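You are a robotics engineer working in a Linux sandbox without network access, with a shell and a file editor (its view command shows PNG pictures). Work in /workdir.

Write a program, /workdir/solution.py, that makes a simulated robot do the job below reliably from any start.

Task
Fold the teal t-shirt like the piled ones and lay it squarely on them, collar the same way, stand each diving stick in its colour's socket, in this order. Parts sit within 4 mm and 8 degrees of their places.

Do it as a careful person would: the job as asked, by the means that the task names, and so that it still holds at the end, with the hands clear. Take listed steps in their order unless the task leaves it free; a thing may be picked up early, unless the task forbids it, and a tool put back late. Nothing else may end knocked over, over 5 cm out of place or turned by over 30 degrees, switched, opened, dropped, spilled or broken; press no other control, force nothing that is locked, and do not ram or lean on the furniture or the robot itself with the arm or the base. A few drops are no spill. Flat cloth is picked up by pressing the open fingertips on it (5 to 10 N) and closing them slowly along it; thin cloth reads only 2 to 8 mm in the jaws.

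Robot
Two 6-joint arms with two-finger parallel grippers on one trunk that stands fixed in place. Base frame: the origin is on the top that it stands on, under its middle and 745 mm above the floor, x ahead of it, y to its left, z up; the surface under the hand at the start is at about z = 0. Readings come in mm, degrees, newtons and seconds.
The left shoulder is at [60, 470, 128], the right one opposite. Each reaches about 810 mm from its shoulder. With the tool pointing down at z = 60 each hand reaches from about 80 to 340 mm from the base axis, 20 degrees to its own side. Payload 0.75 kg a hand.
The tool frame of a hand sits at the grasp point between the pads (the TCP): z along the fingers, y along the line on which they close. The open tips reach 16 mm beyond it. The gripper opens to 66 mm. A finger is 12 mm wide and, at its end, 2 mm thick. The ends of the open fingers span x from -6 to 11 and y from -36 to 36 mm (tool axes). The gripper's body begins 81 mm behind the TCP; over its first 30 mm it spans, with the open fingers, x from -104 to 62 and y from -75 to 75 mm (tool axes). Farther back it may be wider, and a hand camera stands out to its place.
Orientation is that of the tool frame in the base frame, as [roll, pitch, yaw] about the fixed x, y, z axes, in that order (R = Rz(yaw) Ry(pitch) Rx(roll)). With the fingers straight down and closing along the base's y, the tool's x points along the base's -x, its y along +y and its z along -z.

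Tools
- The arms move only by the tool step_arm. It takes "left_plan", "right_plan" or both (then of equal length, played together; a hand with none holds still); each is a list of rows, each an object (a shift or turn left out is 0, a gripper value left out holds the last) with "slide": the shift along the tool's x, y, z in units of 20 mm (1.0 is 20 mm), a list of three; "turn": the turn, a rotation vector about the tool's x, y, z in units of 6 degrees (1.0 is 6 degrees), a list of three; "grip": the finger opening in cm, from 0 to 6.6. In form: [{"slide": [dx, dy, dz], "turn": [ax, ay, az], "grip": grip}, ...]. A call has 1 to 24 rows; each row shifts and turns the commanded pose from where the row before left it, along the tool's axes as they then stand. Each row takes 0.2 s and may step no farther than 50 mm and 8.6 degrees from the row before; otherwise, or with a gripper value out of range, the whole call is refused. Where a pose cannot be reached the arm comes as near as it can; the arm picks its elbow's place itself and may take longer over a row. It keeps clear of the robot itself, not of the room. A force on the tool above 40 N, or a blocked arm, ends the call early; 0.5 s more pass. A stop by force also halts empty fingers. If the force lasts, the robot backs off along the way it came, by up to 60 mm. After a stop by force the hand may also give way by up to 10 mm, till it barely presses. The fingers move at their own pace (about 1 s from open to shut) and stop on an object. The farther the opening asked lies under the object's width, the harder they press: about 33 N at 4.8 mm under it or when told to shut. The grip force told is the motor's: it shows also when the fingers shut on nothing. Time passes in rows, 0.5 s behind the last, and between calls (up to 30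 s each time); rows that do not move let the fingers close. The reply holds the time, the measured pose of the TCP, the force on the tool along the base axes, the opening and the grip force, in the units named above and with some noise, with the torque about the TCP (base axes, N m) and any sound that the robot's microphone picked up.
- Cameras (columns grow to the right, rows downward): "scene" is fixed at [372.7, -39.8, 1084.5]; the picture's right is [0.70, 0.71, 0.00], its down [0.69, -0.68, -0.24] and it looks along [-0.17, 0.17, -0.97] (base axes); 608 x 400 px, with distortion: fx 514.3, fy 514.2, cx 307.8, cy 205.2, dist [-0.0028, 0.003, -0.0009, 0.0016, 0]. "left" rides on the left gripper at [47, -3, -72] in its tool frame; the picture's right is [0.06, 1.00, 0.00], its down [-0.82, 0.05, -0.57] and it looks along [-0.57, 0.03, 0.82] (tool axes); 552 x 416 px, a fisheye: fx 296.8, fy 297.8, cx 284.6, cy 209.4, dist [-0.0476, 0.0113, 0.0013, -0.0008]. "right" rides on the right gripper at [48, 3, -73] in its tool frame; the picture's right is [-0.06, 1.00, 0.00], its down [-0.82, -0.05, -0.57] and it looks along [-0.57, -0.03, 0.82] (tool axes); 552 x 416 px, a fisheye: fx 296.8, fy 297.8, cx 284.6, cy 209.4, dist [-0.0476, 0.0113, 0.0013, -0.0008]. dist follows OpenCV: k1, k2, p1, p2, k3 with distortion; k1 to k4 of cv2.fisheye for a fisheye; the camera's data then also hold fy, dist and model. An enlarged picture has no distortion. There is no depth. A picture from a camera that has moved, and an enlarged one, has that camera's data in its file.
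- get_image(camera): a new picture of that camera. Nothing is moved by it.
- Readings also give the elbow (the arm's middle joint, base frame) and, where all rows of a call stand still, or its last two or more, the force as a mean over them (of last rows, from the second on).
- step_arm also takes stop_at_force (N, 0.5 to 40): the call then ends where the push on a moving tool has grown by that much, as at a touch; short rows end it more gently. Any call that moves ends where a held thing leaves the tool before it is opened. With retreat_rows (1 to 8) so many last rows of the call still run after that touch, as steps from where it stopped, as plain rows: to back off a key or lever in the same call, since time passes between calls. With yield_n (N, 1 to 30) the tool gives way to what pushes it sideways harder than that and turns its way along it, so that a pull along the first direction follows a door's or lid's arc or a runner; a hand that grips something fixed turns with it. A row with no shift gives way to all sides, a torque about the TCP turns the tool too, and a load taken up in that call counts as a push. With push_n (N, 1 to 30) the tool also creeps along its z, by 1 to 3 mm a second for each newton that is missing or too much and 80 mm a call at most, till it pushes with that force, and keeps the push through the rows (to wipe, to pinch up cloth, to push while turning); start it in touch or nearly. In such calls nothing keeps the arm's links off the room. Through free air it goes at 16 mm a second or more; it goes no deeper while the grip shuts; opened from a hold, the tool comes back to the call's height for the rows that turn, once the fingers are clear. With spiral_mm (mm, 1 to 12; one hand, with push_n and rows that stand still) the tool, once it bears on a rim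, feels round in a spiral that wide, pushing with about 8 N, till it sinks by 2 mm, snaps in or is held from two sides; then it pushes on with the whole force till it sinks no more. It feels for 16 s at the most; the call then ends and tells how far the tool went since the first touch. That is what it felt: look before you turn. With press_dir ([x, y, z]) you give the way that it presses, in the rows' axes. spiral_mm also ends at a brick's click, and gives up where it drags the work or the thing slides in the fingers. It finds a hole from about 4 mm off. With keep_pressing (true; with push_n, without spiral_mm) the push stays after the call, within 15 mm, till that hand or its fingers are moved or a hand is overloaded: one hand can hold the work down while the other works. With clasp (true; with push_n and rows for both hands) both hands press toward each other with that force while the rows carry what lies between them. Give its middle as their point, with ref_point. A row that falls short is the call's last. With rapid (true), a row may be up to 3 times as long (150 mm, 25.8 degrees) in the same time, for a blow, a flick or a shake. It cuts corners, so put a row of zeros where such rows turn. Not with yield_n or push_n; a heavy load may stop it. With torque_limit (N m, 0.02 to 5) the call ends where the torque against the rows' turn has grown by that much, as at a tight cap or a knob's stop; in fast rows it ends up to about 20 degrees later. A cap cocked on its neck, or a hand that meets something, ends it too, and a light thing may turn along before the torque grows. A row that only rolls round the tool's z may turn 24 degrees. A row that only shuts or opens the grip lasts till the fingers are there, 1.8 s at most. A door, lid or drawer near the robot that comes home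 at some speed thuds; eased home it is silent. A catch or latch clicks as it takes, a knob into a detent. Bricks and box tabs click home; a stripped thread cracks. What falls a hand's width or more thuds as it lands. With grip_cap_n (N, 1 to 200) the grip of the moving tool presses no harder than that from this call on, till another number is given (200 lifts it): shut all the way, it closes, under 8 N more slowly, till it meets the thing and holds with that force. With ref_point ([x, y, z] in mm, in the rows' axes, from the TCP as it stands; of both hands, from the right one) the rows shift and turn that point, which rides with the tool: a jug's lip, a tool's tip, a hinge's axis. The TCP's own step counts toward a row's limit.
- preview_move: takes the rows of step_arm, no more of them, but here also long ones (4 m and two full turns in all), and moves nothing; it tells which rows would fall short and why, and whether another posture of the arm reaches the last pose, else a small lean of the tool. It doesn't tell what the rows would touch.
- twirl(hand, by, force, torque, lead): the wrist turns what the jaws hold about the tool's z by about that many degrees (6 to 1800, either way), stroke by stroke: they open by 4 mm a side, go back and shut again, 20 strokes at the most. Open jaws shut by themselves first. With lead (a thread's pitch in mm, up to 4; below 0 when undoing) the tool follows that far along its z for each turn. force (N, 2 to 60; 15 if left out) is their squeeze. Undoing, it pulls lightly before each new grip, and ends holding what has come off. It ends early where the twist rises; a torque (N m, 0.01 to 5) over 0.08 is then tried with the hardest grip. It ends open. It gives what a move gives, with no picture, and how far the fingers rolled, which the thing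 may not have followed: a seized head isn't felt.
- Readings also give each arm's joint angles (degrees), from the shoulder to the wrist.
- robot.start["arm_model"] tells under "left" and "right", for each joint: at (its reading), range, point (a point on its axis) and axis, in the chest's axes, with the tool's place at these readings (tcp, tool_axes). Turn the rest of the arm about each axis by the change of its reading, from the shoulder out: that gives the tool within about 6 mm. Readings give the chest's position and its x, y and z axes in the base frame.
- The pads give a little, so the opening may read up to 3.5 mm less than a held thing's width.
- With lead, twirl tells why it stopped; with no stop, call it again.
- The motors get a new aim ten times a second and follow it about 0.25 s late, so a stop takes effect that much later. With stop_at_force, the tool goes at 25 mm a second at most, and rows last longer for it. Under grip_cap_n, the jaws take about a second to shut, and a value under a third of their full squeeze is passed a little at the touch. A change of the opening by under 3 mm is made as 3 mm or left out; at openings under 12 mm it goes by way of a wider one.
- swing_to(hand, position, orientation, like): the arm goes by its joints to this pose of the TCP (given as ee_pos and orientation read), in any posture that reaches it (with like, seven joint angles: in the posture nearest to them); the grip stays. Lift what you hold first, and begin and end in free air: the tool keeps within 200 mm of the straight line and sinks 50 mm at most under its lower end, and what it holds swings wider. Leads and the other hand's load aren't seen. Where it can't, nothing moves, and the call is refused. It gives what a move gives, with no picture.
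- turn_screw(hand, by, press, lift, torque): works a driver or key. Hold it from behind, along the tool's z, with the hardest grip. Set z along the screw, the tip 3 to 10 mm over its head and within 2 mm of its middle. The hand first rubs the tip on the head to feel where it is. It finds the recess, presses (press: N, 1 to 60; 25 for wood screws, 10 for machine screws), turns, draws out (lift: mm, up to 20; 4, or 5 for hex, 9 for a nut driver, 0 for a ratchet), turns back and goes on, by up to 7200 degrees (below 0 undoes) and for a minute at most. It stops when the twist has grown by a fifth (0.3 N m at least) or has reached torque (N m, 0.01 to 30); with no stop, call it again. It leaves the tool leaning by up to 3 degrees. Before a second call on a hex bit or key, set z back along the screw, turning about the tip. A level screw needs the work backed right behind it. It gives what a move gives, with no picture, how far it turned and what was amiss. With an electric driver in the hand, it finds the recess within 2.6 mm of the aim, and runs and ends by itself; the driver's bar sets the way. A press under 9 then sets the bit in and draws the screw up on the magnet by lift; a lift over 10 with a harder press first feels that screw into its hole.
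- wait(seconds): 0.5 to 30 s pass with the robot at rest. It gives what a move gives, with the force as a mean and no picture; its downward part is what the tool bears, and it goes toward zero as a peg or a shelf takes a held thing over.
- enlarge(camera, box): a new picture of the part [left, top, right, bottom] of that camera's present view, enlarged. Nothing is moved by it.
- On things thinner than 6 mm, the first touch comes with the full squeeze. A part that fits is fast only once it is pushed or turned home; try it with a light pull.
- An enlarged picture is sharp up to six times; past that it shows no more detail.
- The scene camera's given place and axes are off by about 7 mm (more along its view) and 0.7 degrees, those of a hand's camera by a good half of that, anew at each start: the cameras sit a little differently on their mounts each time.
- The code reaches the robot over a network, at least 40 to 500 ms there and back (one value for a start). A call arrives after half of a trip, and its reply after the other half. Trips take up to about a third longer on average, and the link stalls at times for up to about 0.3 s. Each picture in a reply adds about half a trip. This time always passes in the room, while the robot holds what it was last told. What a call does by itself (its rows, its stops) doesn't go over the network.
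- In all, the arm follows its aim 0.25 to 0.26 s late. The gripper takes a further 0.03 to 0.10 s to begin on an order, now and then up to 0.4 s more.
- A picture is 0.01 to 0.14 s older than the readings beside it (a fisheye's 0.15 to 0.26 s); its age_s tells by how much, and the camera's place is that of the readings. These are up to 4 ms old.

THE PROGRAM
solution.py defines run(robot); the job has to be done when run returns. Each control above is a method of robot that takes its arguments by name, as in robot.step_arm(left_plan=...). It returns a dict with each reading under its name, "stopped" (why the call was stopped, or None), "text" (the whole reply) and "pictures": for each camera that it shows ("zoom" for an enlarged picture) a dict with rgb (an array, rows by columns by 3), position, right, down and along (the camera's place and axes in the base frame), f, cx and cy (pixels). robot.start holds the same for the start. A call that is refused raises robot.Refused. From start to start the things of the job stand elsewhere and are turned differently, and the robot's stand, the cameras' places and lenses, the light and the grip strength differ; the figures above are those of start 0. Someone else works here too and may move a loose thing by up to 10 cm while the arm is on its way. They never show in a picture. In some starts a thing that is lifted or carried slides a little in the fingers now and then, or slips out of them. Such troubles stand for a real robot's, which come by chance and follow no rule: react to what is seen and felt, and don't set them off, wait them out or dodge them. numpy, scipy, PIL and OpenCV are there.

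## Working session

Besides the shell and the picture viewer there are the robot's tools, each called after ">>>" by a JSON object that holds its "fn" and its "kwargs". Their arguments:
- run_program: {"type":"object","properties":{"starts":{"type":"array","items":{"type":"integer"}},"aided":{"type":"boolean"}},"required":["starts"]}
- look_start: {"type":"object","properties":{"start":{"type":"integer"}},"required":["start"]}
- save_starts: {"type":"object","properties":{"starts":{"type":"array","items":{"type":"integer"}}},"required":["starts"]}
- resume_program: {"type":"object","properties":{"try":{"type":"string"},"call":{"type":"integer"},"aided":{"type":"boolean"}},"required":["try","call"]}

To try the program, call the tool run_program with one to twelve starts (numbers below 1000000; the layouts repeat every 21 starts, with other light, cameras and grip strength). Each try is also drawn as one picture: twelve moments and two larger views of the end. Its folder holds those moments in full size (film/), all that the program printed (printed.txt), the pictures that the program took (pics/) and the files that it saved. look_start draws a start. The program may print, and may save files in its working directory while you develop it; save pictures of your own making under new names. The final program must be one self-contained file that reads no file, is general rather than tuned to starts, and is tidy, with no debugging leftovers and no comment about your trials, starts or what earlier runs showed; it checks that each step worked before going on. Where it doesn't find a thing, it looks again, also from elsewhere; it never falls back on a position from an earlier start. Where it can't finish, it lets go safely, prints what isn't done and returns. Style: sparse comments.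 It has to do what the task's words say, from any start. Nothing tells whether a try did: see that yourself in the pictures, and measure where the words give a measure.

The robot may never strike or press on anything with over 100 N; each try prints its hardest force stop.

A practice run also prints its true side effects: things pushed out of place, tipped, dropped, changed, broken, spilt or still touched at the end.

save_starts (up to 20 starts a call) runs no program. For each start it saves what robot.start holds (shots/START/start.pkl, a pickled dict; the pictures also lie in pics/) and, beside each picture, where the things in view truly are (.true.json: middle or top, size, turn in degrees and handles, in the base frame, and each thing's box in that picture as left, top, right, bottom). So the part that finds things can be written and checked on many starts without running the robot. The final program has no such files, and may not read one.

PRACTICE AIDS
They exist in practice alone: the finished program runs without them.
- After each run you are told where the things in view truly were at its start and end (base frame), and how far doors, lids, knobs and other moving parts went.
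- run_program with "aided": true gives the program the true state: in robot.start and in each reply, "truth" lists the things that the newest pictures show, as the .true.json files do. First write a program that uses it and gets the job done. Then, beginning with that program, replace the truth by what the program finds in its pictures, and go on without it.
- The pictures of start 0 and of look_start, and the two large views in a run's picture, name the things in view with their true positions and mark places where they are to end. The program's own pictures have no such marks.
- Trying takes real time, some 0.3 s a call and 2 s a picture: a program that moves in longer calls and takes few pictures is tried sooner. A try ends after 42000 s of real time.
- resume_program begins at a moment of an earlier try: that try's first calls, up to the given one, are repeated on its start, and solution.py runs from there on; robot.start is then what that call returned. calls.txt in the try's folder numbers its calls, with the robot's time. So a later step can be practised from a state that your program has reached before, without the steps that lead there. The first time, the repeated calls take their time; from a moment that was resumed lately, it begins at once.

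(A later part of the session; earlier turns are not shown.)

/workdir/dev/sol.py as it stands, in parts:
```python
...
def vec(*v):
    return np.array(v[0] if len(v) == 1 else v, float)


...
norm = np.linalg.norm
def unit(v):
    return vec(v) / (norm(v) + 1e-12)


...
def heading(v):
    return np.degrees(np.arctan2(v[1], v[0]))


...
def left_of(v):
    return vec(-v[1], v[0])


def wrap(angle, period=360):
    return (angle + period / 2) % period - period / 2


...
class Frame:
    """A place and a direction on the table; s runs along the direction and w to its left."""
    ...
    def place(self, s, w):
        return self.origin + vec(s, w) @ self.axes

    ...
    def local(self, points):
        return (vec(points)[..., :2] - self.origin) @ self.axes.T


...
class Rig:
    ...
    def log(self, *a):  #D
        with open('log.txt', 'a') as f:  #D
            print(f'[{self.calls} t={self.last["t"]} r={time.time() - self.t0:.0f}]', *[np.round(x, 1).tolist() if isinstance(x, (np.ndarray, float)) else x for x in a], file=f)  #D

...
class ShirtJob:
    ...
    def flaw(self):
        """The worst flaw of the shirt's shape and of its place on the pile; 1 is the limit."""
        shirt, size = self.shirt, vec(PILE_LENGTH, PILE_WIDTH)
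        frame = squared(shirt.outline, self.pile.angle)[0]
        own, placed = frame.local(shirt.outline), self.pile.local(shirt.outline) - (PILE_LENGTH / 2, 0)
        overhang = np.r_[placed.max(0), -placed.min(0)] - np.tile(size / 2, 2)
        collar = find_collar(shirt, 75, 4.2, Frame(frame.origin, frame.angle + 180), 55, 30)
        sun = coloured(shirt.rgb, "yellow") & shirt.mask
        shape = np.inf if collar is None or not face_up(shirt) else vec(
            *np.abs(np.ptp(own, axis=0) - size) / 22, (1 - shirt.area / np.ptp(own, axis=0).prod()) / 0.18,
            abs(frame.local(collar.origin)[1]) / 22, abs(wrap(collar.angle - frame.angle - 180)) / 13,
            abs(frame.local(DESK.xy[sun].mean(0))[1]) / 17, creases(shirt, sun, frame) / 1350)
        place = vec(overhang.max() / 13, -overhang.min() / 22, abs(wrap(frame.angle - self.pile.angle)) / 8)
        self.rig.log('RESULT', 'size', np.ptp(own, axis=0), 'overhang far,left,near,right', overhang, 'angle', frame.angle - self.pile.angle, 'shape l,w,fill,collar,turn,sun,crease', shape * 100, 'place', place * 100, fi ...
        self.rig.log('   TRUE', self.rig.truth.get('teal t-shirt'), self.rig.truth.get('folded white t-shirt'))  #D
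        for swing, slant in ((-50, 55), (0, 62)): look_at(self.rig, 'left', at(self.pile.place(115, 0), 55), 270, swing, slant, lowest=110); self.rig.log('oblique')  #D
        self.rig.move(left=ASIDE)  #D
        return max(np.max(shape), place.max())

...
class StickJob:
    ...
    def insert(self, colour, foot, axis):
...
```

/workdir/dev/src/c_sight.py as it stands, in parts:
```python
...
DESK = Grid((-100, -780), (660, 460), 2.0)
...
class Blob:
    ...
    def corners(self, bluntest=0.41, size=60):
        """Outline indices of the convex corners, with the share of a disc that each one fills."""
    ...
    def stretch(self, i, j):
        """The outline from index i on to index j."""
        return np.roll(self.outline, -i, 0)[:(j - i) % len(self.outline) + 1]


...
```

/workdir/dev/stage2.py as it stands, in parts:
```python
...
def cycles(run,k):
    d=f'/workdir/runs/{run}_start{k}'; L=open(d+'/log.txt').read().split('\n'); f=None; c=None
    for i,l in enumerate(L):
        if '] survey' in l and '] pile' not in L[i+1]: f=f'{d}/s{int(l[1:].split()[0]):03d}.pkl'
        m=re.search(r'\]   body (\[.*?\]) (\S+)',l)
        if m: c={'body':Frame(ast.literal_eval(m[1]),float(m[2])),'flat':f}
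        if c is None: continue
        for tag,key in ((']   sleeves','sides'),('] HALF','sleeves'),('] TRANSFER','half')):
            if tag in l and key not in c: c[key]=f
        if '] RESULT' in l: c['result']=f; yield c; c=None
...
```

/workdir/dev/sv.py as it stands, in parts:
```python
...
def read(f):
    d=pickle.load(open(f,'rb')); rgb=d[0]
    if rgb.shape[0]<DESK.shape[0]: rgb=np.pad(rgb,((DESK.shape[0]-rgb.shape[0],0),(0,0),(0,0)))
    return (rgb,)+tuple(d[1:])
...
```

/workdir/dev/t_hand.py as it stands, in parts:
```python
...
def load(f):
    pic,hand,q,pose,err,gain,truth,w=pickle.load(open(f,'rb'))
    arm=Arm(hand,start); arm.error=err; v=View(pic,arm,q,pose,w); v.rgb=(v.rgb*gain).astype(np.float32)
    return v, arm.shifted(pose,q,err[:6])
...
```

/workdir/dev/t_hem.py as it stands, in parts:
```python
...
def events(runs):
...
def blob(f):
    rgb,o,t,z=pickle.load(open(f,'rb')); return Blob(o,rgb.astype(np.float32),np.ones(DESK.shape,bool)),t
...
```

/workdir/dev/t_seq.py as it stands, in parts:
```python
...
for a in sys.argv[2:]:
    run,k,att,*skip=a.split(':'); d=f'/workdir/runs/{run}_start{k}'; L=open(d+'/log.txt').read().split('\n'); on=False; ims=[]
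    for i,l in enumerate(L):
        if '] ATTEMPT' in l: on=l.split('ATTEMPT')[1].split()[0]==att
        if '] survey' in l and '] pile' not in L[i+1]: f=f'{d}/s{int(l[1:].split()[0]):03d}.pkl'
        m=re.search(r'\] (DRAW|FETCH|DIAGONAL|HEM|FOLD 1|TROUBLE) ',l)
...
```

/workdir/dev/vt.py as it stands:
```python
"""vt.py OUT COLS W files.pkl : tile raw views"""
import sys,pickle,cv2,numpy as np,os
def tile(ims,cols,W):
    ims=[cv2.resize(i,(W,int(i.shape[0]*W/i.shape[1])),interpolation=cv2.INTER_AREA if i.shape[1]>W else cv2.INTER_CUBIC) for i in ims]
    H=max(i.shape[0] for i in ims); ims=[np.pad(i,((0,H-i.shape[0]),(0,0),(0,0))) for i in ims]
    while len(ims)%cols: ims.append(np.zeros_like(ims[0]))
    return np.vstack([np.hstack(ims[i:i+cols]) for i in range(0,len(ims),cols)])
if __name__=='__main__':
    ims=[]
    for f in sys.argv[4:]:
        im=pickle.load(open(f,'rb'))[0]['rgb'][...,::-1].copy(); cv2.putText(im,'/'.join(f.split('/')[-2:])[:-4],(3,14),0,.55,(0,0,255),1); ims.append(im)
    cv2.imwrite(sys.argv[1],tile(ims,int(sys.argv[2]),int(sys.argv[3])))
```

View /tmp/a.png

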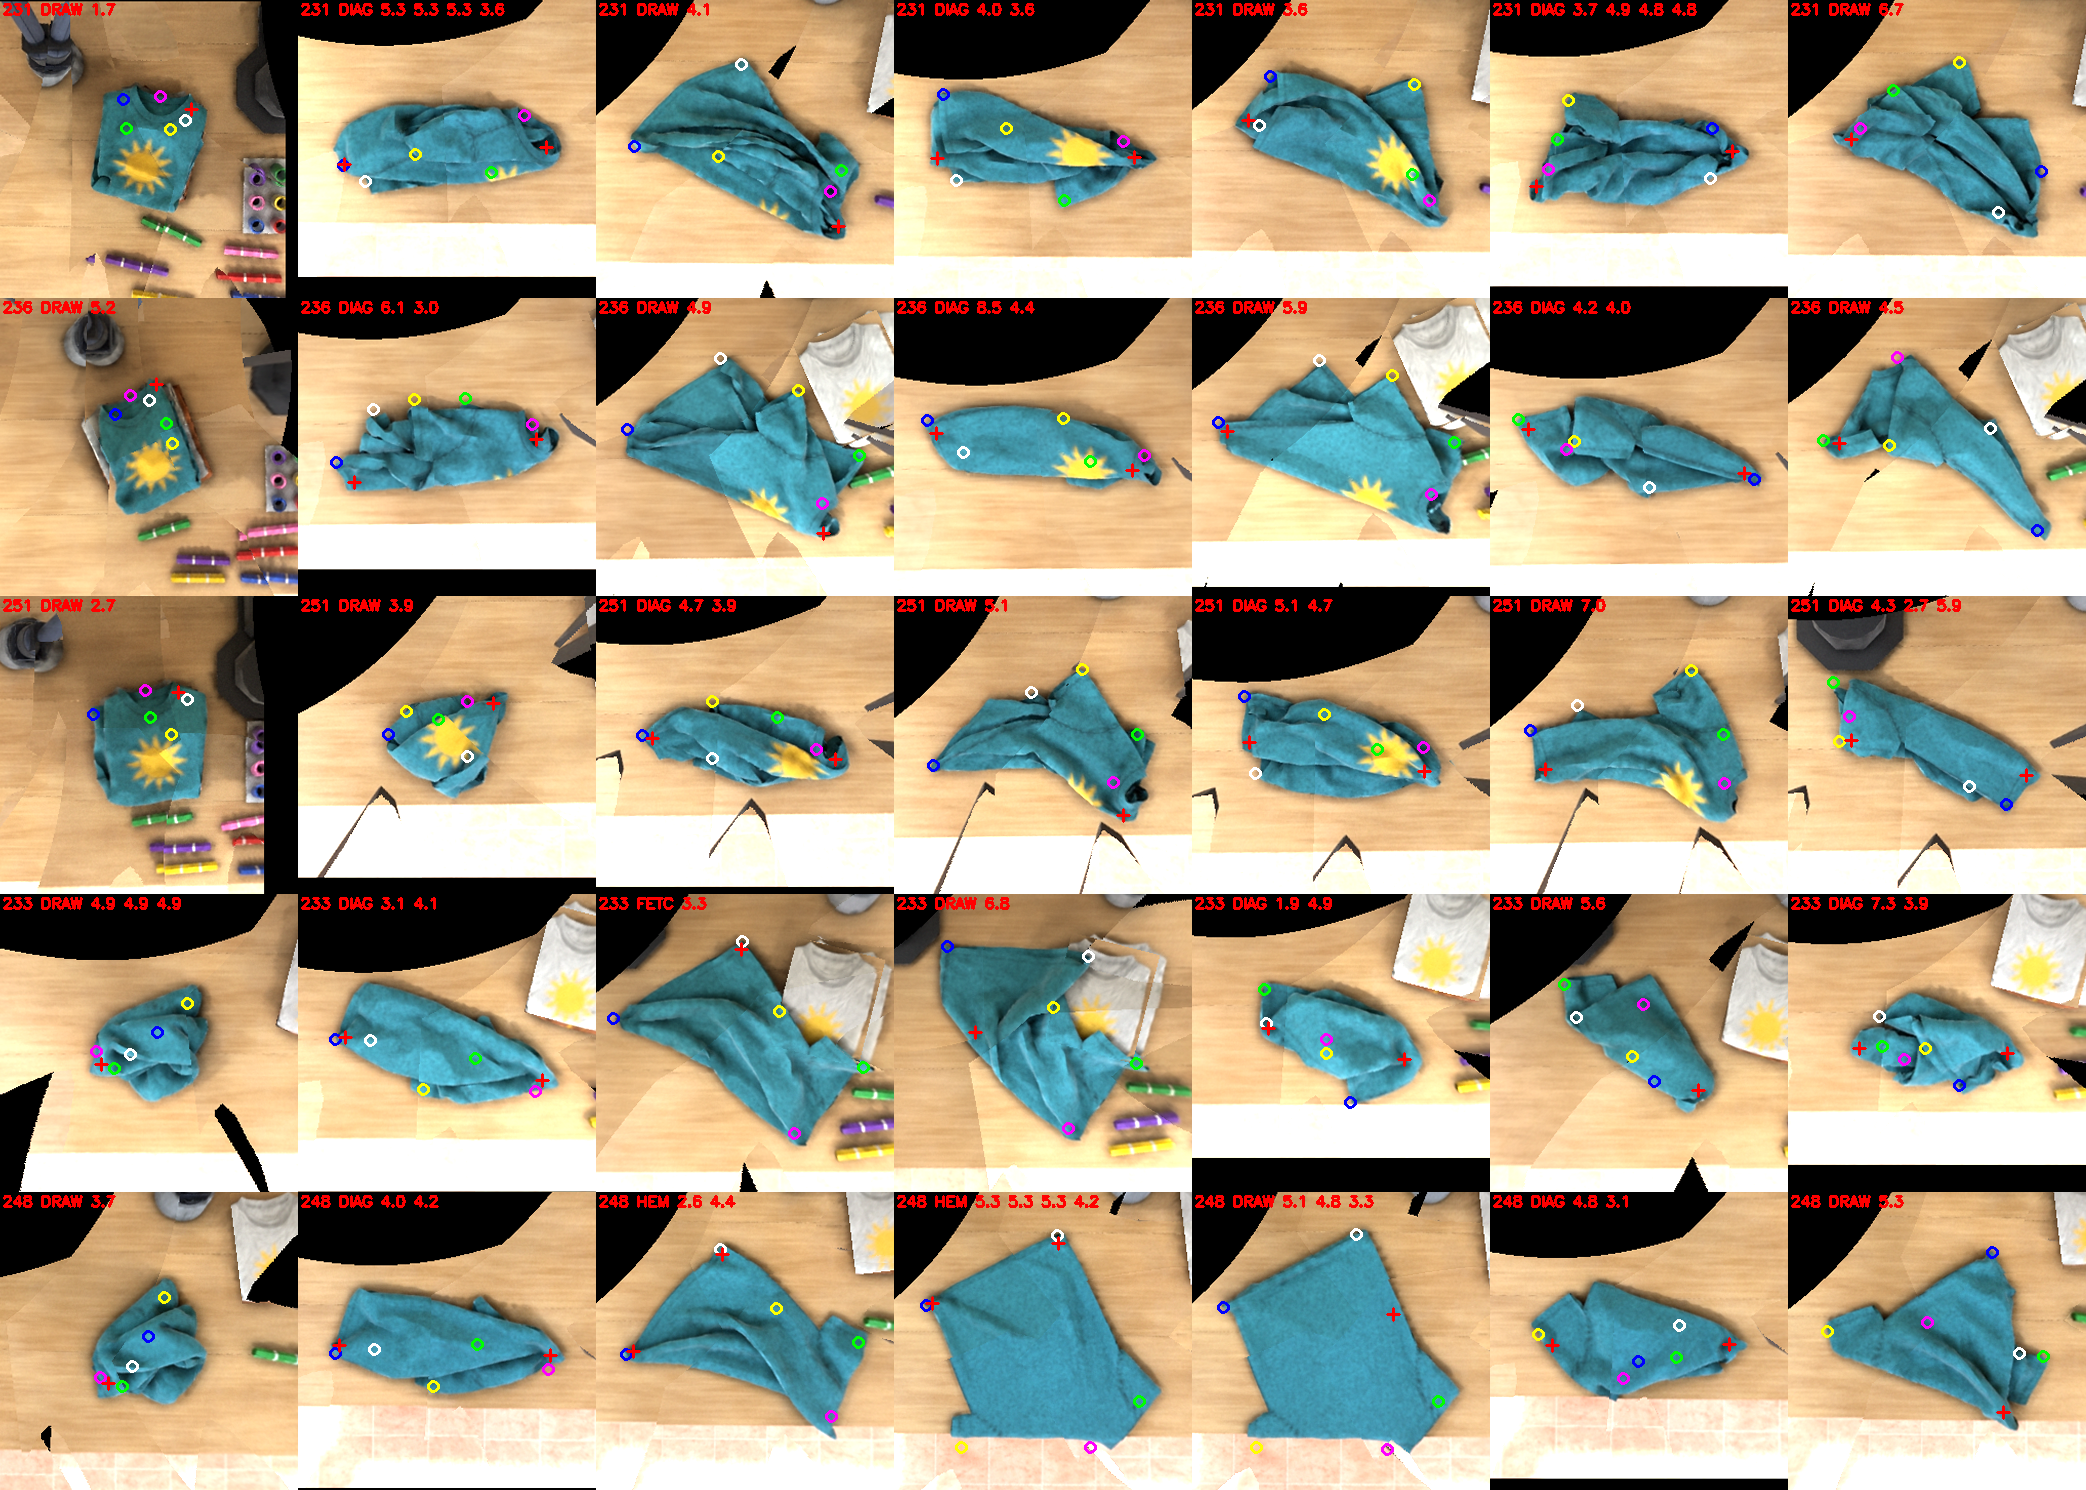

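```bash
cd /workdir/dev; cat > t_h3.py <<'EOF'
import sys; sys.path.insert(0,'/workdir/dev')
from t_hem import *
data=[]
for a,b,prev,f,g,l in events(['021','022','023','024','025']):
    if a=='DIAGONAL' and b in('DRAW OUT','HEM','FETCH'):
        s,t=blob(f); near=Frame(g['slant'].place(-15,0),g['slant'].angle-21); o=[]
        for (i,fi),(j,se) in itertools.permutations(s.corners(0.45),2):
            e=s.stretch(i,j); ch=e[-1]-e[0]; bend=np.abs((e-e[0])@left_of(unit(ch))).max(); skew=wrap(heading(ch)+90-near.angle); off=norm(e[-1]-near.origin)
            if 150<norm(ch)<340 and bend<60 and abs(skew)<60 and off<130: o.append((norm(ch),bend,skew,off,float(fi),float(se),max(min(norm(vec(c)[:2]-p) for c in t['own_corners'][:2]) for p in (e[0],e[-1]))))
        data.append((f[-25:],s.area,b,o))
pickle.dump(data,open('/tmp/hems.pkl','wb'))
EOF
python t_h3.py; cat > t_h4.py <<'EOF'
import pickle,numpy as np
D=pickle.load(open('/tmp/hems.pkl','rb'))
def run(lo,bend,skew,area,blunt,off=66,show=False):
    r=[0,0,0,0]
    for f,a,b,o in D:
        c=[x for x in o if lo<x[0]<328 and x[1]<bend and abs(x[2])<skew and x[3]<off and a>area and max(x[4:6])<blunt]
        good=any(x[6]<50 for x in o)
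        if c:
            x=min(c,key=lambda x:x[3]/60+(x[4]+x[5])*6+x[1]/30+abs(x[2])/40+abs(x[0]-295)/40)
            r[0 if x[6]<50 else 1]+=1
            if show and x[6]>=50: print('false',f,a,b,np.round(x,2))
        else:
            r[2 if good else 3]+=1
            if show and good: print('missed',f,a,b,[np.round(x,2).tolist() for x in o if x[6]<50])
    return r
print(len(D),'right,false,missed,none')
for p in [(245,28.5,28.5,60000,.41),(205,28.5,28.5,60000,.41),(205,35,30,60000,.41),(205,45,30,55000,.41),(205,45,35,55000,.45),(180,45,35,50000,.45)]: print(p,run(*p))
run(205,45,30,55000,.41,show=True)
EOF
python t_h4.py
```

```text
153 right,false,missed,none
(245, 28.5, 28.5, 60000, 0.41) [92, 6, 13, 42]
(205, 28.5, 28.5, 60000, 0.41) [95, 9, 10, 39]
(205, 35, 30, 60000, 0.41) [97, 14, 8, 34]
(205, 45, 30, 55000, 0.41) [100, 18, 5, 30]
(205, 45, 35, 55000, 0.45) [101, 21, 4, 27]
(180, 45, 35, 50000, 0.45) [102, 28, 3, 20]
false uns/023_start192/s164.pkl 63252.0 HEM [ 2.7193e+02  1.2770e+01 -5.2500e+00  9.2400e+00  3.6000e-01  2.2000e-01
  2.5792e+02]
false uns/023_start192/s217.pkl 94440.0 DRAW OUT [3.1392e+02 3.6780e+01 6.7500e+00 2.7200e+01 3.4000e-01 3.5000e-01
 3.6466e+02]
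false uns/023_start192/s313.pkl 79748.0 HEM [ 2.8668e+02  1.6900e+01 -4.4700e+00  1.5550e+01  3.8000e-01  3.3000e-01
  3.4310e+02]
false uns/023_start192/s452.pkl 86628.0 DRAW OUT [3.0017e+02 3.2090e+01 1.2380e+01 1.4370e+01 3.2000e-01 2.9000e-01
 2.7903e+02]
false uns/023_start198/s270.pkl 61752.0 FETCH [ 3.2064e+02  2.9280e+01 -1.6960e+01  1.8750e+01  3.0000e-01  2.9000e-01
  3.1020e+02]
false uns/023_start204/s406.pkl 83400.0 HEM [2.5571e+02 1.5470e+01 3.8800e+00 1.6810e+01 3.8000e-01 2.6000e-01
 2.6755e+02]
false uns/023_start205/s264.pkl 60272.0 HEM [250.76  16.59  -4.     5.49   0.4    0.3  138.8 ]
false uns/023_start205/s319.pkl 58220.0 DRAW OUT [230.41   9.49  10.45  18.26   0.31   0.31 119.95]
false uns/023_start205/s351.pkl 73448.0 HEM [299.77  20.53  -3.99   7.83   0.31   0.34  82.44]
missed uns/023_start206/s215.pkl 42732.0 DRAW OUT [[180.58, 35.27, -21.46, 11.94, 0.38, 0.41, 29.52], [203.47, 57.7, -5.06, 48.58, 0.38, 0.36, 33.91]]
false uns/023_start206/s331.pkl 80400.0 DRAW OUT [3.1028e+02 3.3750e+01 1.1900e+00 1.5930e+01 3.1000e-01 3.0000e-01
 1.0490e+02]
false uns/023_start206/s421.pkl 102156.0 HEM [ 3.2158e+02  3.7620e+01 -1.1400e+00  1.9280e+01  3.8000e-01  3.2000e-01
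  3.6752e+02]
missed uns/023_start208/s299.pkl 75040.0 DRAW OUT [[153.84, 6.91, 18.16, 12.0, 0.31, 0.28, 32.42]]
missed uns/023_start208/s328.pkl 63528.0 DRAW OUT [[168.82, 12.7, -2.92, 42.18, 0.3, 0.35, 41.18], [210.16, 40.1, 10.82, 19.89, 0.3, 0.41, 41.18]]
false uns/023_start208/s390.pkl 81624.0 HEM [3.0012e+02 1.3570e+01 2.0000e-01 2.5150e+01 3.3000e-01 2.9000e-01
 5.3270e+01]
false uns/024_start217/s255.pkl 74116.0 DRAW OUT [295.77  38.76  -1.06  25.21   0.33   0.32  99.94]
false uns/024_start230/s236.pkl 96660.0 DRAW OUT [ 3.0644e+02  4.0980e+01 -3.2000e+00  2.3950e+01  3.8000e-01  3.1000e-01
  3.3675e+02]
missed uns/025_start231/s249.pkl 69232.0 DRAW OUT [[150.04, 45.93, 29.95, 54.01, 0.37, 0.39, 43.47]]
false uns/025_start231/s282.pkl 70296.0 DRAW OUT [ 2.9304e+02  2.9230e+01 -1.4890e+01  1.0550e+01  3.5000e-01  2.5000e-01
  3.5318e+02]
false uns/025_start233/s218.pkl 76144.0 DRAW OUT [245.59  34.7   -5.35   9.49   0.34   0.27 109.23]
false uns/025_start233/s249.pkl 103100.0 DRAW OUT [3.0349e+02 3.6910e+01 1.3880e+01 1.1970e+01 3.5000e-01 3.1000e-01
 4.1249e+02]
missed uns/025_start248/s216.pkl 51588.0 DRAW OUT [[182.57, 12.45, 29.67, 16.68, 0.32, 0.39, 49.3], [213.2, 26.8, 38.05, 56.43, 0.32, 0.44, 37.29]]
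false uns/025_start248/s278.pkl 92876.0 HEM [ 3.1347e+02  4.2910e+01 -1.2880e+01  3.2850e+01  3.0000e-01  3.9000e-01
  1.4470e+02]
```

```bash
cd /workdir/dev; for d in ../runs/025_start*; do echo "== ${d##*start}"; grep -h "RESULT\|ATTEMPT\|TRANSFER\|\] collar (" $d/log.txt | sed -e 's/(array.*square/ sq/' -e 's/shape l,w,fill,collar,turn,sun,crease/sh/' -e 's/overhang far,left,near,right/oh/' | cut -c1-200; done; cat t_tr.py | head -30
```

```text
== 231
[45 t=74.2 r=246] ATTEMPT 0
[101 t=174.7 r=2375] collar  sq 1.1 area 144116.0
[158 t=274.2 r=4645] TRANSFER size 219.9 183.0 angle 1.0
[183 t=329.7 r=6138] RESULT size [229.0, 203.7] oh [10.9, 12.6, -10.7, 3.5] angle 1.5 sh [0.2, 66.8, 74.8, 37.3, 3.2, 29.0, 79.7] place [96.8, 48.7, 18.8] 2.3921123
[186 t=335.9 r=6157] ATTEMPT 1
== 233
[43 t=67.4 r=212] ATTEMPT 0
== 236
[39 t=65.6 r=201] ATTEMPT 0
[92 t=164.2 r=2307] collar  sq 24.2 area 136452.0
[152 t=262.2 r=4954] TRANSFER size 213.2 166.8 angle 9.4
[181 t=319.9 r=6570] RESULT size [227.7, 177.4] oh [7.3, -6.8, -6.8, -6.8] angle 1.0 sh [6.0, 52.7, 89.7, 58.2, 23.3, 17.3, 45.3] place [56.3, 31.1, 12.5] 2.951516
[186 t=327.6 r=6595] ATTEMPT 1
== 237
[41 t=82.6 r=258] ATTEMPT 0
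[96 t=203.8 r=2886] collar  sq 18.2 area 139888.0
[152 t=317.9 r=5639] TRANSFER size 214.3 183.4 angle -3.0
[181 t=383.8 r=7310] RESULT size [251.4, 198.1] oh [0.9, 15.8, 3.3, 9.6] angle -10.5 sh [101.7, 41.4, 102.2, 131.5, 129.1, 104.6, 177.5] place [121.6, -4.2, 131.2] 2.4358726
[186 t=393.2 r=7342] ATTEMPT 1
[240 t=513.1 r=9383] collar  sq 15.3 area 129756.0
[311 t=654.7 r=11482] TRANSFER size 218.3 174.2 angle 1.2
[340 t=725.1 r=12208] RESULT size [233.5, 240.5] oh [6.5, 25.2, 0.9, 29.3] angle -6.0 sh [20.3, 233.9, 108.1, 69.9, 104.8, 76.7, 230.8] place [225.0, -4.1, 75.0] 1.8962349
== 239
[43 t=76.5 r=240] ATTEMPT 0
[74 t=136.0 r=1643] collar  sq 42.4 area 85276.0
[97 t=178.5 r=2574] collar  sq -2.3 area 132896.0
[156 t=282.9 r=5066] TRANSFER size 214.1 170.5 angle 6.6
[185 t=343.6 r=6499] RESULT size [244.5, 229.1] oh [9.1, 17.2, -6.4, 22.7] angle -7.5 sh [70.4, 182.1, 132.3, 53.3, 102.4, 167.4, 171.9] place [174.5, 29.3, 93.8] 2.4490154
[190 t=351.9 r=6529] ATTEMPT 1
[245 t=461.0 r=8353] collar  sq 0.8 area 113828.0
[307 t=584.6 r=10391] TRANSFER size 213.1 191.6 angle -6.7
[340 t=652.5 r=11435] RESULT size [257.3, 208.0] oh [-6.4, 19.5, 31.1, 8.5] angle -14.0 sh [128.7, 86.5, 105.9, 149.9, 81.1, 184.9, 220.7] place [238.9, 29.2, 175.0] 3.247733
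== 241
[43 t=75.4 r=226] ATTEMPT 0
[97 t=187.2 r=2772] collar  sq 22.1 area 132944.0
[188 t=356.7 r=7129] TRANSFER size 226.5 156.0 angle -0.5
[217 t=415.2 r=8237] RESULT size [240.1, 171.2] oh [-0.4, -8.7, 15.2, -2.3] angle 6.5 sh [50.6, 80.8, 68.5, 26.3, 24.6, 19.2, 107.3] place [117.2, 39.4, 81.2] 3.1309738
== 243
[45 t=73.3 r=226] ATTEMPT 0
[114 t=200.1 r=3314] collar  sq 21.6 area 130148.0
[207 t=354.2 r=6973] TRANSFER size 198.4 193.4 angle -12.4
[233 t=417.8 r=8184] RESULT size [249.6, 234.9] oh [0.3, 39.8, 10.1, 24.6] angle 15.0 sh [93.7, 208.7, 111.1, 63.0, 18.0, 105.7, 168.6] place [306.1, -1.2, 187.5] 3.3493338
== 244
[45 t=72.3 r=224] ATTEMPT 0
[76 t=127.9 r=1517] collar  sq 38.4 area 85544.0
[99 t=167.6 r=2255] collar  sq -1.1 area 138768.0
[178 t=307.0 r=5411] TRANSFER size 213.0 174.4 angle 1.8
[205 t=362.4 r=6832] RESULT size [228.1, 206.4] oh [4.5, 14.4, -5.1, 4.6] angle 5.0 sh [4.1, 79.1, 92.7, 77.3, 5.1, 32.0, 113.2] place [111.1, 23.0, 62.5] 2.6187932
[210 t=370.3 r=6859] ATTEMPT 1
== 246
[43 t=68.8 r=224] ATTEMPT 0
[96 t=161.2 r=2197] collar  sq 1.8 area 118980.0
[118 t=199.9 r=3055] collar  sq 3.3 area 134428.0
[179 t=312.4 r=5706] TRANSFER size 216.4 171.7 angle -4.7
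[212 t=375.4 r=7448] RESULT size [229.7, 186.7] oh [9.2, -6.1, -1.4, 16.6] angle 9.5 sh [3.3, 10.6, 75.1, 41.6, 11.1, 15.3, 66.7] place [128.0, 27.7, 118.8] 1.7323917
== 248
[46 t=76.8 r=255] ATTEMPT 0
== 250
[45 t=80.6 r=244] ATTEMPT 0
[100 t=194.1 r=2621] collar  sq 20.1 area 138632.0
[159 t=298.4 r=5227] TRANSFER size 221.9 167.0 angle -1.3
[188 t=356.7 r=6690] RESULT size [235.1, 199.5] oh [3.0, 15.7, 1.0, -3.6] angle -1.5 sh [27.8, 47.7, 77.6, 74.9, 72.9, 19.0, 179.9] place [120.5, 16.2, 18.8] 3.0637074
[193 t=365.5 r=6718] ATTEMPT 1
[264 t=507.3 r=8880] collar  sq 19.9 area 132544.0
[320 t=614.6 r=10704] TRANSFER size 210.0 176.4 angle 0.1
[348 t=676.6 r=11503] RESULT size [221.5, 223.6] oh [3.5, 32.0, -9.2, 12.5] angle 8.5 sh [34.2, 157.5, 127.8, 126.4, 11.0, 124.8, 229.0] place [246.1, 42.0, 106.2] 2.9530816
== 251
[46 t=82.5 r=259] ATTEMPT 0
[102 t=193.0 r=2518] collar  sq -0.4 area 139104.0
[164 t=311.6 r=5176] TRANSFER size 219.1 190.8 angle 3.8
[194 t=376.2 r=6530] RESULT size [226.7, 223.9] oh [9.9, 24.0, -14.0, 14.1] angle -2.0 sh [10.6, 158.7, 71.0, 4.5, 25.5, 43.8, 84.7] place [184.7, 63.5, 25.0] 2.948122
[197 t=382.9 r=6549] ATTEMPT 1
import sys,glob,re,ast; sys.path.insert(0,'/workdir/dev')
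from sol import *
def L_(s): return [ast.literal_eval(x) for x in re.findall(r'\[-?[\d.]+(?:, -?[\d.]+)+\]',s)]
for run in sys.argv[1:]:
  for d in sorted(glob.glob(f'/workdir/runs/{run}_start*')):
    L=open(d+'/log.txt').read().splitlines(); cur=None; var=''
    for l in L:
        m=re.search(r'\] pile (\[.*?\]) (\S+) (\S+)',l)
        if m: pile=Frame(ast.literal_eval(m[1]),float(m[2]))
        if '] ATTEMPT' in l: var=' '.join(re.findall(r': (-?\d+)',l)); first=True
        if '] TRANSFER' in l and first: cur={'size':l.split('size')[1].split()[:2],'w':[]}; first=False
        if cur is None: continue
        if ']   grips' in l: cur['g']=L_(l); cur['c']=np.argmin(cur['g'][-1])
        if '] carried' in l: cur['w'].append(re.findall(r' w([\d.]+)',l))
        if '] UPSET' in l: cur=None
        if '] RESULT' in l: cur['res']=L_(l)[:2]
        if 'TRUE' in l and 'res' in cur:
            t=ast.literal_eval(l[l.index('{'):l.index('}')+1]); w=ast.literal_eval(l[l.index('}')+2:]); P=Frame(w['centre'],pile.angle)
            c=P.local(vec(t['own_corners'])).round().astype(int)
            print(d[14:].replace('_start','/'),var,'| table',*cur['size'],'| w',np.round(cur['g'][1]).astype(int).tolist(),cur['c'],cur['w'][0],'| res',np.round(cur['res'][0]).astype(int).tolist(),np.round(cur['res'][1]).astype(int).tolist(),'hem',c[:2].tolist(),[int(q[2]) for q in t['own_corners'][:2]],'neck',P.local(t['neck']).round().astype(int).tolist()); cur=None
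```

```bash
cd /workdir/dev; cat > t_stage.py <<'EOF'
"""t_stage.py RUN:start:attempt.. : surveys from the flat shirt to the pile"""
import sys,glob,re,ast,os; sys.path.insert(0,'/workdir/dev')
from sv import *
def crop(f,label,R,k):
    rgb,o,t,z=read(f)[:4]; c=(o.max(0)+o.min(0))/2
    g=np.stack(np.meshgrid(np.linspace(-R,R,330),np.linspace(-R,R,330),indexing='ij'),-1); k=2*R/330
    px=((c+g-DESK.low)/2).astype(np.float32)
    im=(cv2.remap(rgb,px[...,::-1].copy(),None,cv2.INTER_CUBIC)[...,::-1]*1.6).clip(0,255).astype(np.uint8).copy()
    P=lambda q:(int((q[1]-c[1]+R)/k),int((q[0]-c[0]+R)/k))
    if t:
        for q,col in zip(t['own_corners']+[t['neck']],[(255,0,0),(255,255,255),(0,255,0),(0,255,255),(255,0,255)]): cv2.circle(im,P(q),4,col,1)
    cv2.putText(im,label,(2,14),0,.5,(0,0,255),2); return im
rows=[]
for a in sys.argv[1:]:
    run,k,att=a.split(':'); d=f'/workdir/runs/{run}_start{k}'; L=open(d+'/log.txt').read().split('\n'); on=False; ims={}
    for i,l in enumerate(L):
        if '] ATTEMPT' in l: on=l.split('ATTEMPT')[1].split()[0]==att
        if '] survey' in l and '] pile' not in L[i+1]: f=f'{d}/s{int(l[1:].split()[0]):03d}.pkl'
        m=re.search(r'\] +(body|sleeves|HALF|TRANSFER|RESULT) ',l)
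        if on and m: ims[m[1]]=(f,f'{k}.{att} {m[1]}',{'body':290,'sleeves':260,'HALF':240}.get(m[1],170),1)
    r=[crop(*ims[n]) if n in ims else np.zeros((330,330,3),np.uint8) for n in('body','sleeves','HALF','TRANSFER','RESULT')]
    rows.append(np.hstack(r))
cv2.imwrite('/tmp/a.png',np.vstack(rows))
EOF
python t_stage.py 025:237:1 025:239:1 025:250:1 025:236:0 025:239:0
```

```text
(no output)
```

View /tmp/a.png

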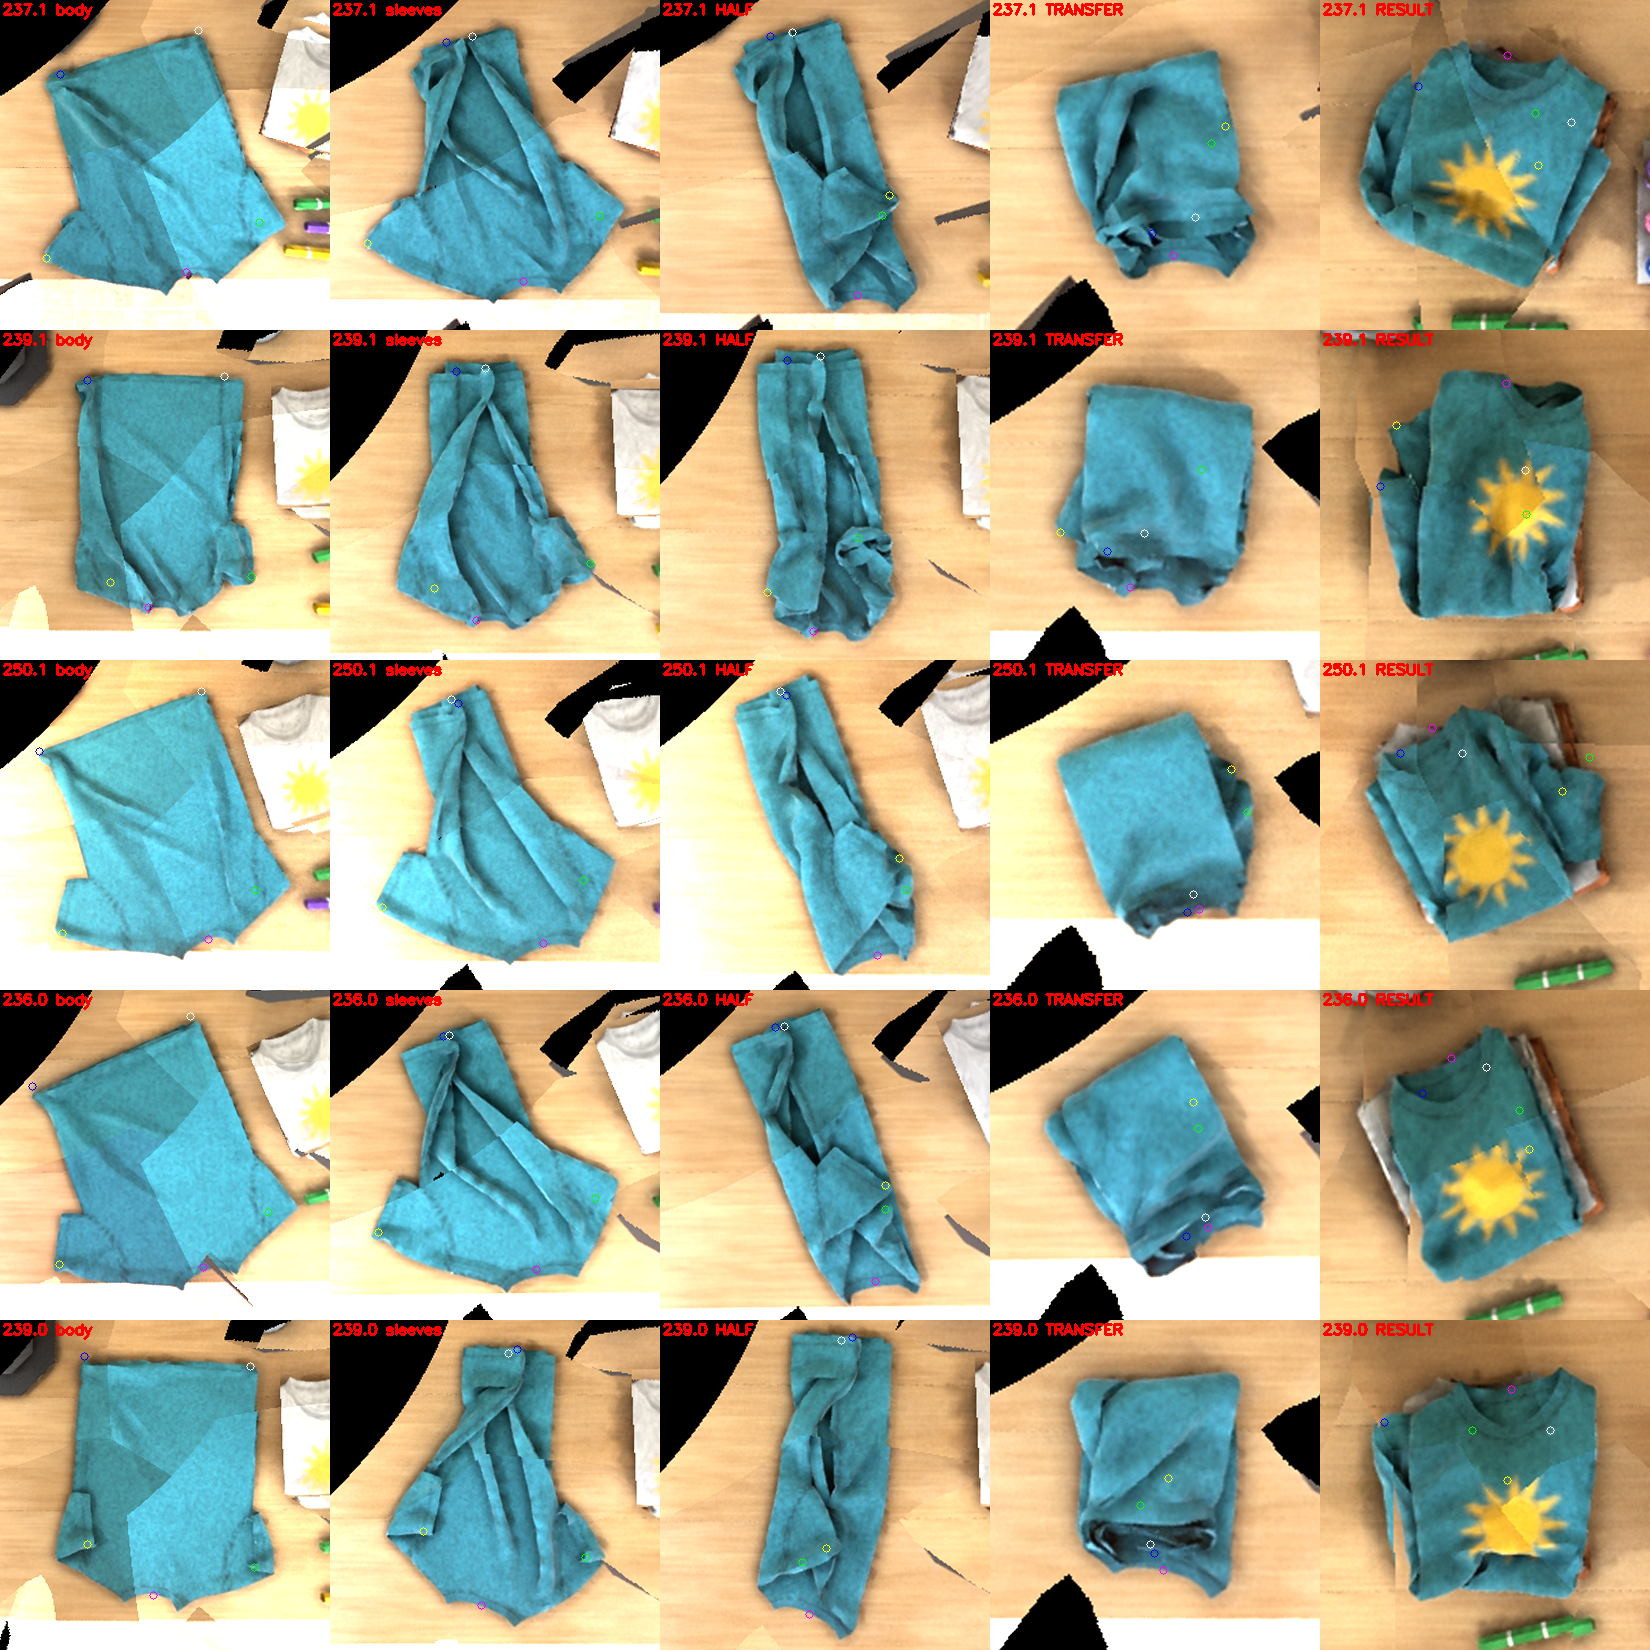

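```bash
cd /workdir/dev; cat > t_prof.py <<'EOF'
import sys,glob,re,ast,os; sys.path.insert(0,'/workdir/dev')
from sv import *
for run in sys.argv[1:]:
  for d in sorted(glob.glob(f'/workdir/runs/{run}_start*')):
    L=open(d+'/log.txt').read().split('\n'); cur={}; att=0
    for i,l in enumerate(L):
        if '] ATTEMPT' in l: att=l.split('ATTEMPT')[1].split()[0]; cur={}
        if '] survey' in l and '] pile' not in L[i+1]: f=f'{d}/s{int(l[1:].split()[0]):03d}.pkl'
        if ']   sleeves' in l: cur['sl']=l.split('sleeves')[1].strip(); cur['n']=0
        if ']   sides' in l and cur.get('n')==0:
            cur['n']=1; sd=ast.literal_eval(l[l.index('[(',5):l.index(')]')+2]); cur['prof']=[a-b for a,b in sd]
            rgb,o,t,z=read(f)[:4]; c=vec(t['own_corners']); ax=heading(vec(t['neck'][:2])-o.mean(0)); F=Frame(t['neck'],ax); s,w=F.local(o).T
            m=(s<-190)&(s>-260); mid=(w[m].max()+w[m].min())/2; cur['tips']=(F.local(c[2:])-(-420,mid)).round().astype(int).tolist()
        if '] TRANSFER' in l: cur['tab']=l.split('size')[1].split()[:2]
        if '] RESULT' in l and 'prof' in cur:
            x=[ast.literal_eval(x) for x in re.findall(r'\[-?[\d.]+(?:, -?[\d.]+)+\]',l)]
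            print(d[14:].replace('_start','/'),att,cur['sl'],cur['prof'],cur['tips'],'tab',cur['tab'][1],'res',np.round(x[0]).astype(int).tolist(),'shape',round(max(x[2][2:]))); cur={}
EOF
python t_prof.py 022 023 024 025
```

```text
Traceback (most recent call last):
  File "/workdir/dev/t_prof.py", line 17, in <module>
    print(d[14:].replace('_start','/'),att,cur['sl'],cur['prof'],cur['tips'],'tab',cur['tab'][1],'res',np.round(x[0]).astype(int).tolist(),'shape',round(max(x[2][2:]))); cur={}
                                                                                                                                                         ~~~^^^^^^^^^^
ValueError: max() iterable argument is empty
```

```bash
cd /workdir/dev; sed -i "s/'shape',round(max(x\[2\]\[2:\]))/'shape',np.round(x[2][2:]).astype(int).tolist() if len(x)>3 else None/" t_prof.py; python t_prof.py 022 023 024 025
```

```text
022/168 0 [185.0, 180.3] [161, 164, 167, 172, 177, 171, 161, 148, 134] [[307, 43], [324, 10]] tab 184.1 res [245, 196] shape None
022/171 0 [181.2, 229.6] [144, 140, 146, 151, 152, 147, 141, 133, 112] [[305, -4], [267, 30]] tab 163.3 res [235, 189] shape None
022/172 0 [186.9, 203.2] [151, 157, 166, 168, 165, 168, 161, 151, 137] [[315, 3], [284, 50]] tab 181.6 res [228, 213] shape None
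022/173 0 [203.1, 231.7] [148, 155, 164, 172, 168, 163, 152, 136, 128] [[246, 3], [272, 36]] tab 205.8 res [220, 203] shape None
022/174 0 [190.3, 233.3] [146, 157, 166, 173, 177, 198, 193, 184, 162] [[270, 83], [264, 48]] tab 218.4 res [230, 221] shape None
022/175 0 [182.0, 182.8] [144, 154, 169, 174, 182, 181, 172, 150, 133] [[290, 16], [284, 32]] tab 189.3 res [254, 185] shape None
022/176 0 [209.5, 229.3] [129, 134, 145, 170, 171, 167, 159, 150, 131] [[254, -18], [264, 43]] tab 195.7 res [252, 188] shape None
022/179 0 [230.9, 233.5] [144, 144, 146, 154, 163, 166, 160, 156, 137] [[280, -33], [243, 21]] tab 174.9 res [230, 195] shape None
022/186 0 [170.5, 233.7] [146, 157, 162, 173, 167, 160, 148, 141, 122] [[324, 66], [245, 62]] tab 204.0 res [250, 220] shape None
022/188 0 [229.9, 201.1] [143, 153, 157, 163, 173, 175, 171, 159, 142] [[278, -56], [287, 13]] tab 190.0 res [221, 200] shape None
023/189 0 [178.0, 185.6] [139, 138, 142, 145, 147, 139, 141, 141, 139] [[359, 18], [331, 29]] tab 173.9 res [238, 205] shape [90, 84, 9, 38, 193]
023/189 1 [184.1, 178.0] [137, 146, 148, 149, 144, 143, 138, 132, 125] [[325, 16], [343, -49]] tab 160.8 res [234, 174] shape [73, 24, 46, 17, 62]
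023/191 0 [212.7, 226.5] [140, 149, 159, 170, 173, 171, 163, 157, 146] [[304, -29], [296, 44]] tab 191.0 res [242, 251] shape [104, 170, 15, 269, 121]
023/194 0 [175.0, 230.4] [148, 158, 165, 164, 156, 153, 151, 148, 146] [[355, 23], [322, 58]] tab 169.8 res [221, 169] shape [35, 53, 30, 38, 26]
023/198 0 [176.9, 234.1] [137, 144, 157, 176, 185, 184, 175, 164, 160] [[293, 71], [270, 55]] tab 212.1 res [235, 244] shape [85, 202, 153, 97, 134]
023/202 0 [194.0, 183.3] [141, 146, 155, 160, 166, 164, 161, 166, 165] [[355, -22], [342, 10]] tab 182.6 res [229, 212] shape [106, 174, 70, 72, 28]
023/202 1 [191.2, 171.3] [133, 146, 147, 152, 157, 155, 151, 149, 133] [[341, 11], [357, 10]] tab 172.4 res [236, 189] shape [52, 30, 25, 18, 28]
023/204 0 [222.6, 184.8] [140, 148, 150, 151, 147, 141, 136, 135, 130] [[300, -52], [351, -7]] tab 169.8 res [253, 194] shape [94, 23, 46, 32, 116]
023/204 1 [210.2, 163.8] [124, 128, 134, 135, 146, 146, 157, 176, 164] [[314, -25], [352, -46]] tab 180.4 res [247, 211] shape [124, 135, 5, 92, 58]
023/205 0 [184.9, 214.4] [133, 139, 144, 143, 149, 151, 149, 145, 137] [[358, 15], [308, 57]] tab 163.3 res [232, 187] shape [99, 83, 99, 44, 130]
023/208 0 [188.8, 225.5] [143, 148, 158, 173, 170, 167, 158, 171, 158] [[268, 72], [294, 49]] tab 194.5 res [222, 196] shape [68, 47, 78, 48, 101]
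023/208 1 [144.2, 199.8] [151, 150, 150, 155, 158, 167, 198, 208, 128] [[322, 117], [309, 40]] tab 215.3 res [234, 262] shape None
024/211 0 [180.1, 226.3] [114, 163, 136, 140, 141, 138, 130, 125, 130] [[321, 52], [265, 49]] tab 169.4 res [234, 188] shape [104, 68, 76, 101, 164]
024/211 1 [141.9, 187.5] [115, 137, 144, 150, 160, 165, 206, 199, 139] [[357, 80], [305, 4]] tab 224.1 res [227, 260] shape [127, 212, 87, 357, 160]
024/212 0 [199.6, 221.6] [125, 137, 136, 162, 165, 167, 171, 171, 165] [[288, -24], [301, 48]] tab 217.9 res [234, 218] shape None
024/213 1 [165.3, 164.4] [119, 134, 123, 131, 141, 147, 161, 163, 160] [[341, 43], [327, 7]] tab 180.2 res [234, 237] shape [120, 50, 10, 99, 221]
024/214 0 [193.4, 230.0] [137, 138, 140, 157, 162, 163, 160, 155, 147] [[288, 5], [312, 61]] tab 191.0 res [242, 247] shape [107, 9, 1, 98, 121]
024/214 1 [139.0, 208.2] [145, 149, 151, 155, 159, 159, 177, 173, 143] [[357, 78], [315, 35]] tab 188.6 res [228, 226] shape [114, 32, 3, 250, 148]
024/217 0 [205.1, 180.9] [130, 129, 145, 153, 157, 159, 163, 163, 152] [[305, -37], [329, -6]] tab 178.1 res [239, 227] shape [110, 30, 116, 136, 161]
024/219 0 [210.0, 226.3] [140, 143, 149, 155, 157, 157, 155, 149, 146] [[302, -53], [298, 66]] tab 175.7 res [220, 215] shape None
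024/220 0 [164.1, 207.4] [139, 150, 156, 161, 162, 158, 160, 154, 146] [[345, 35], [305, 37]] tab 217.1 res [234, 227] shape [116, 192, 32, 140, 97]
024/221 0 [169.4, 242.5] [133, 137, 141, 157, 163, 162, 159, 159, 148] [[296, 72], [275, 70]] tab 177.6 res [224, 176] shape [68, 25, 52, 40, 32]
024/221 1 [201.1, 146.3] [132, 137, 142, 143, 143, 133, 138, 137, 88] [[338, -27], [303, -66]] tab 166.0 res [218, 183] shape None
024/222 0 [179.1, 233.2] [51, 135, 136, 142, 150, 157, 155, 150, 144] [[344, -12], [271, 62]] tab 219.5 res [224, 238] shape [80, 213, 89, 168, 254]
024/224 0 [174.5, 235.0] [124, 129, 137, 145, 145, 158, 146, 127, 121] [[352, 34], [277, 74]] tab 160.5 res [236, 244] shape [141, 246, 50, 281, 131]
024/227 0 [185.1, 236.2] [137, 146, 150, 156, 159, 158, 153, 152, 138] [[346, 5], [303, 64]] tab 189.4 res [236, 191] shape [70, 60, 59, 40, 65]
024/227 1 [204.8, 160.0] [145, 153, 163, 172, 168, 160, 147, 140, 143] [[314, -45], [357, -46]] tab 191.0 res [225, 196] shape [84, 54, 25, 52, 143]
024/230 0 [197.2, 179.9] [158, 162, 158, 161, 164, 157, 152, 148, 146] [[337, -8], [326, 16]] tab 179.1 res [219, 211] shape [82, 32, 8, 13, 54]
025/231 0 [220.7, 228.0] [139, 144, 157, 163, 167, 162, 155, 151, 147] [[292, -37], [310, 69]] tab 183.0 res [229, 204] shape [75, 37, 3, 29, 80]
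025/236 0 [169.5, 239.2] [143, 147, 146, 149, 148, 145, 142, 136, 119] [[327, 51], [293, 64]] tab 166.8 res [228, 177] shape [90, 58, 23, 17, 45]
025/237 0 [195.9, 222.5] [127, 129, 140, 153, 155, 159, 162, 164, 158] [[297, 10], [280, 46]] tab 183.4 res [251, 198] shape [102, 132, 129, 105, 178]
025/237 1 [162.7, 233.7] [138, 163, 153, 150, 150, 149, 154, 141, 139] [[315, 64], [288, 82]] tab 174.2 res [234, 240] shape [108, 70, 105, 77, 231]
025/239 0 [193.5, 169.2] [142, 142, 138, 151, 154, 158, 158, 157, 139] [[347, -25], [321, 6]] tab 170.5 res [244, 229] shape [132, 53, 102, 167, 172]
025/239 1 [163.2, 136.7] [125, 154, 157, 164, 155, 151, 169, 181, 151] [[281, 61], [369, -66]] tab 191.6 res [257, 208] shape [106, 150, 81, 185, 221]
025/241 0 [163.9, 221.2] [117, 119, 129, 138, 143, 147, 147, 131, 122] [[332, 54], [286, 71]] tab 156.0 res [240, 171] shape [68, 26, 25, 19, 107]
025/243 0 [176.2, 225.1] [147, 147, 151, 162, 166, 167, 168, 164, 163] [[301, 32], [283, 48]] tab 193.4 res [250, 235] shape [111, 63, 18, 106, 169]
025/244 0 [223.6, 183.0] [141, 144, 155, 155, 153, 150, 143, 140, 133] [[297, -39], [325, 19]] tab 174.4 res [228, 206] shape [93, 77, 5, 32, 113]
025/246 0 [217.7, 220.9] [124, 148, 152, 158, 166, 168, 155, 145, 132] [[284, -68], [298, 56]] tab 171.7 res [230, 187] shape [75, 42, 11, 15, 67]
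025/250 0 [172.1, 232.6] [131, 135, 130, 140, 152, 154, 144, 151, 147] [[354, 10], [279, 55]] tab 167.0 res [235, 200] shape [78, 75, 73, 19, 180]
025/250 1 [158.3, 231.1] [126, 131, 135, 134, 133, 139, 155, 145, 132] [[347, 81], [299, 88]] tab 176.4 res [222, 224] shape [128, 126, 11, 125, 229]
025/251 0 [198.0, 220.9] [125, 135, 142, 153, 155, 161, 163, 161, 155] [[312, -9], [309, 63]] tab 190.8 res [227, 224] shape [71, 4, 26, 44, 85]
```

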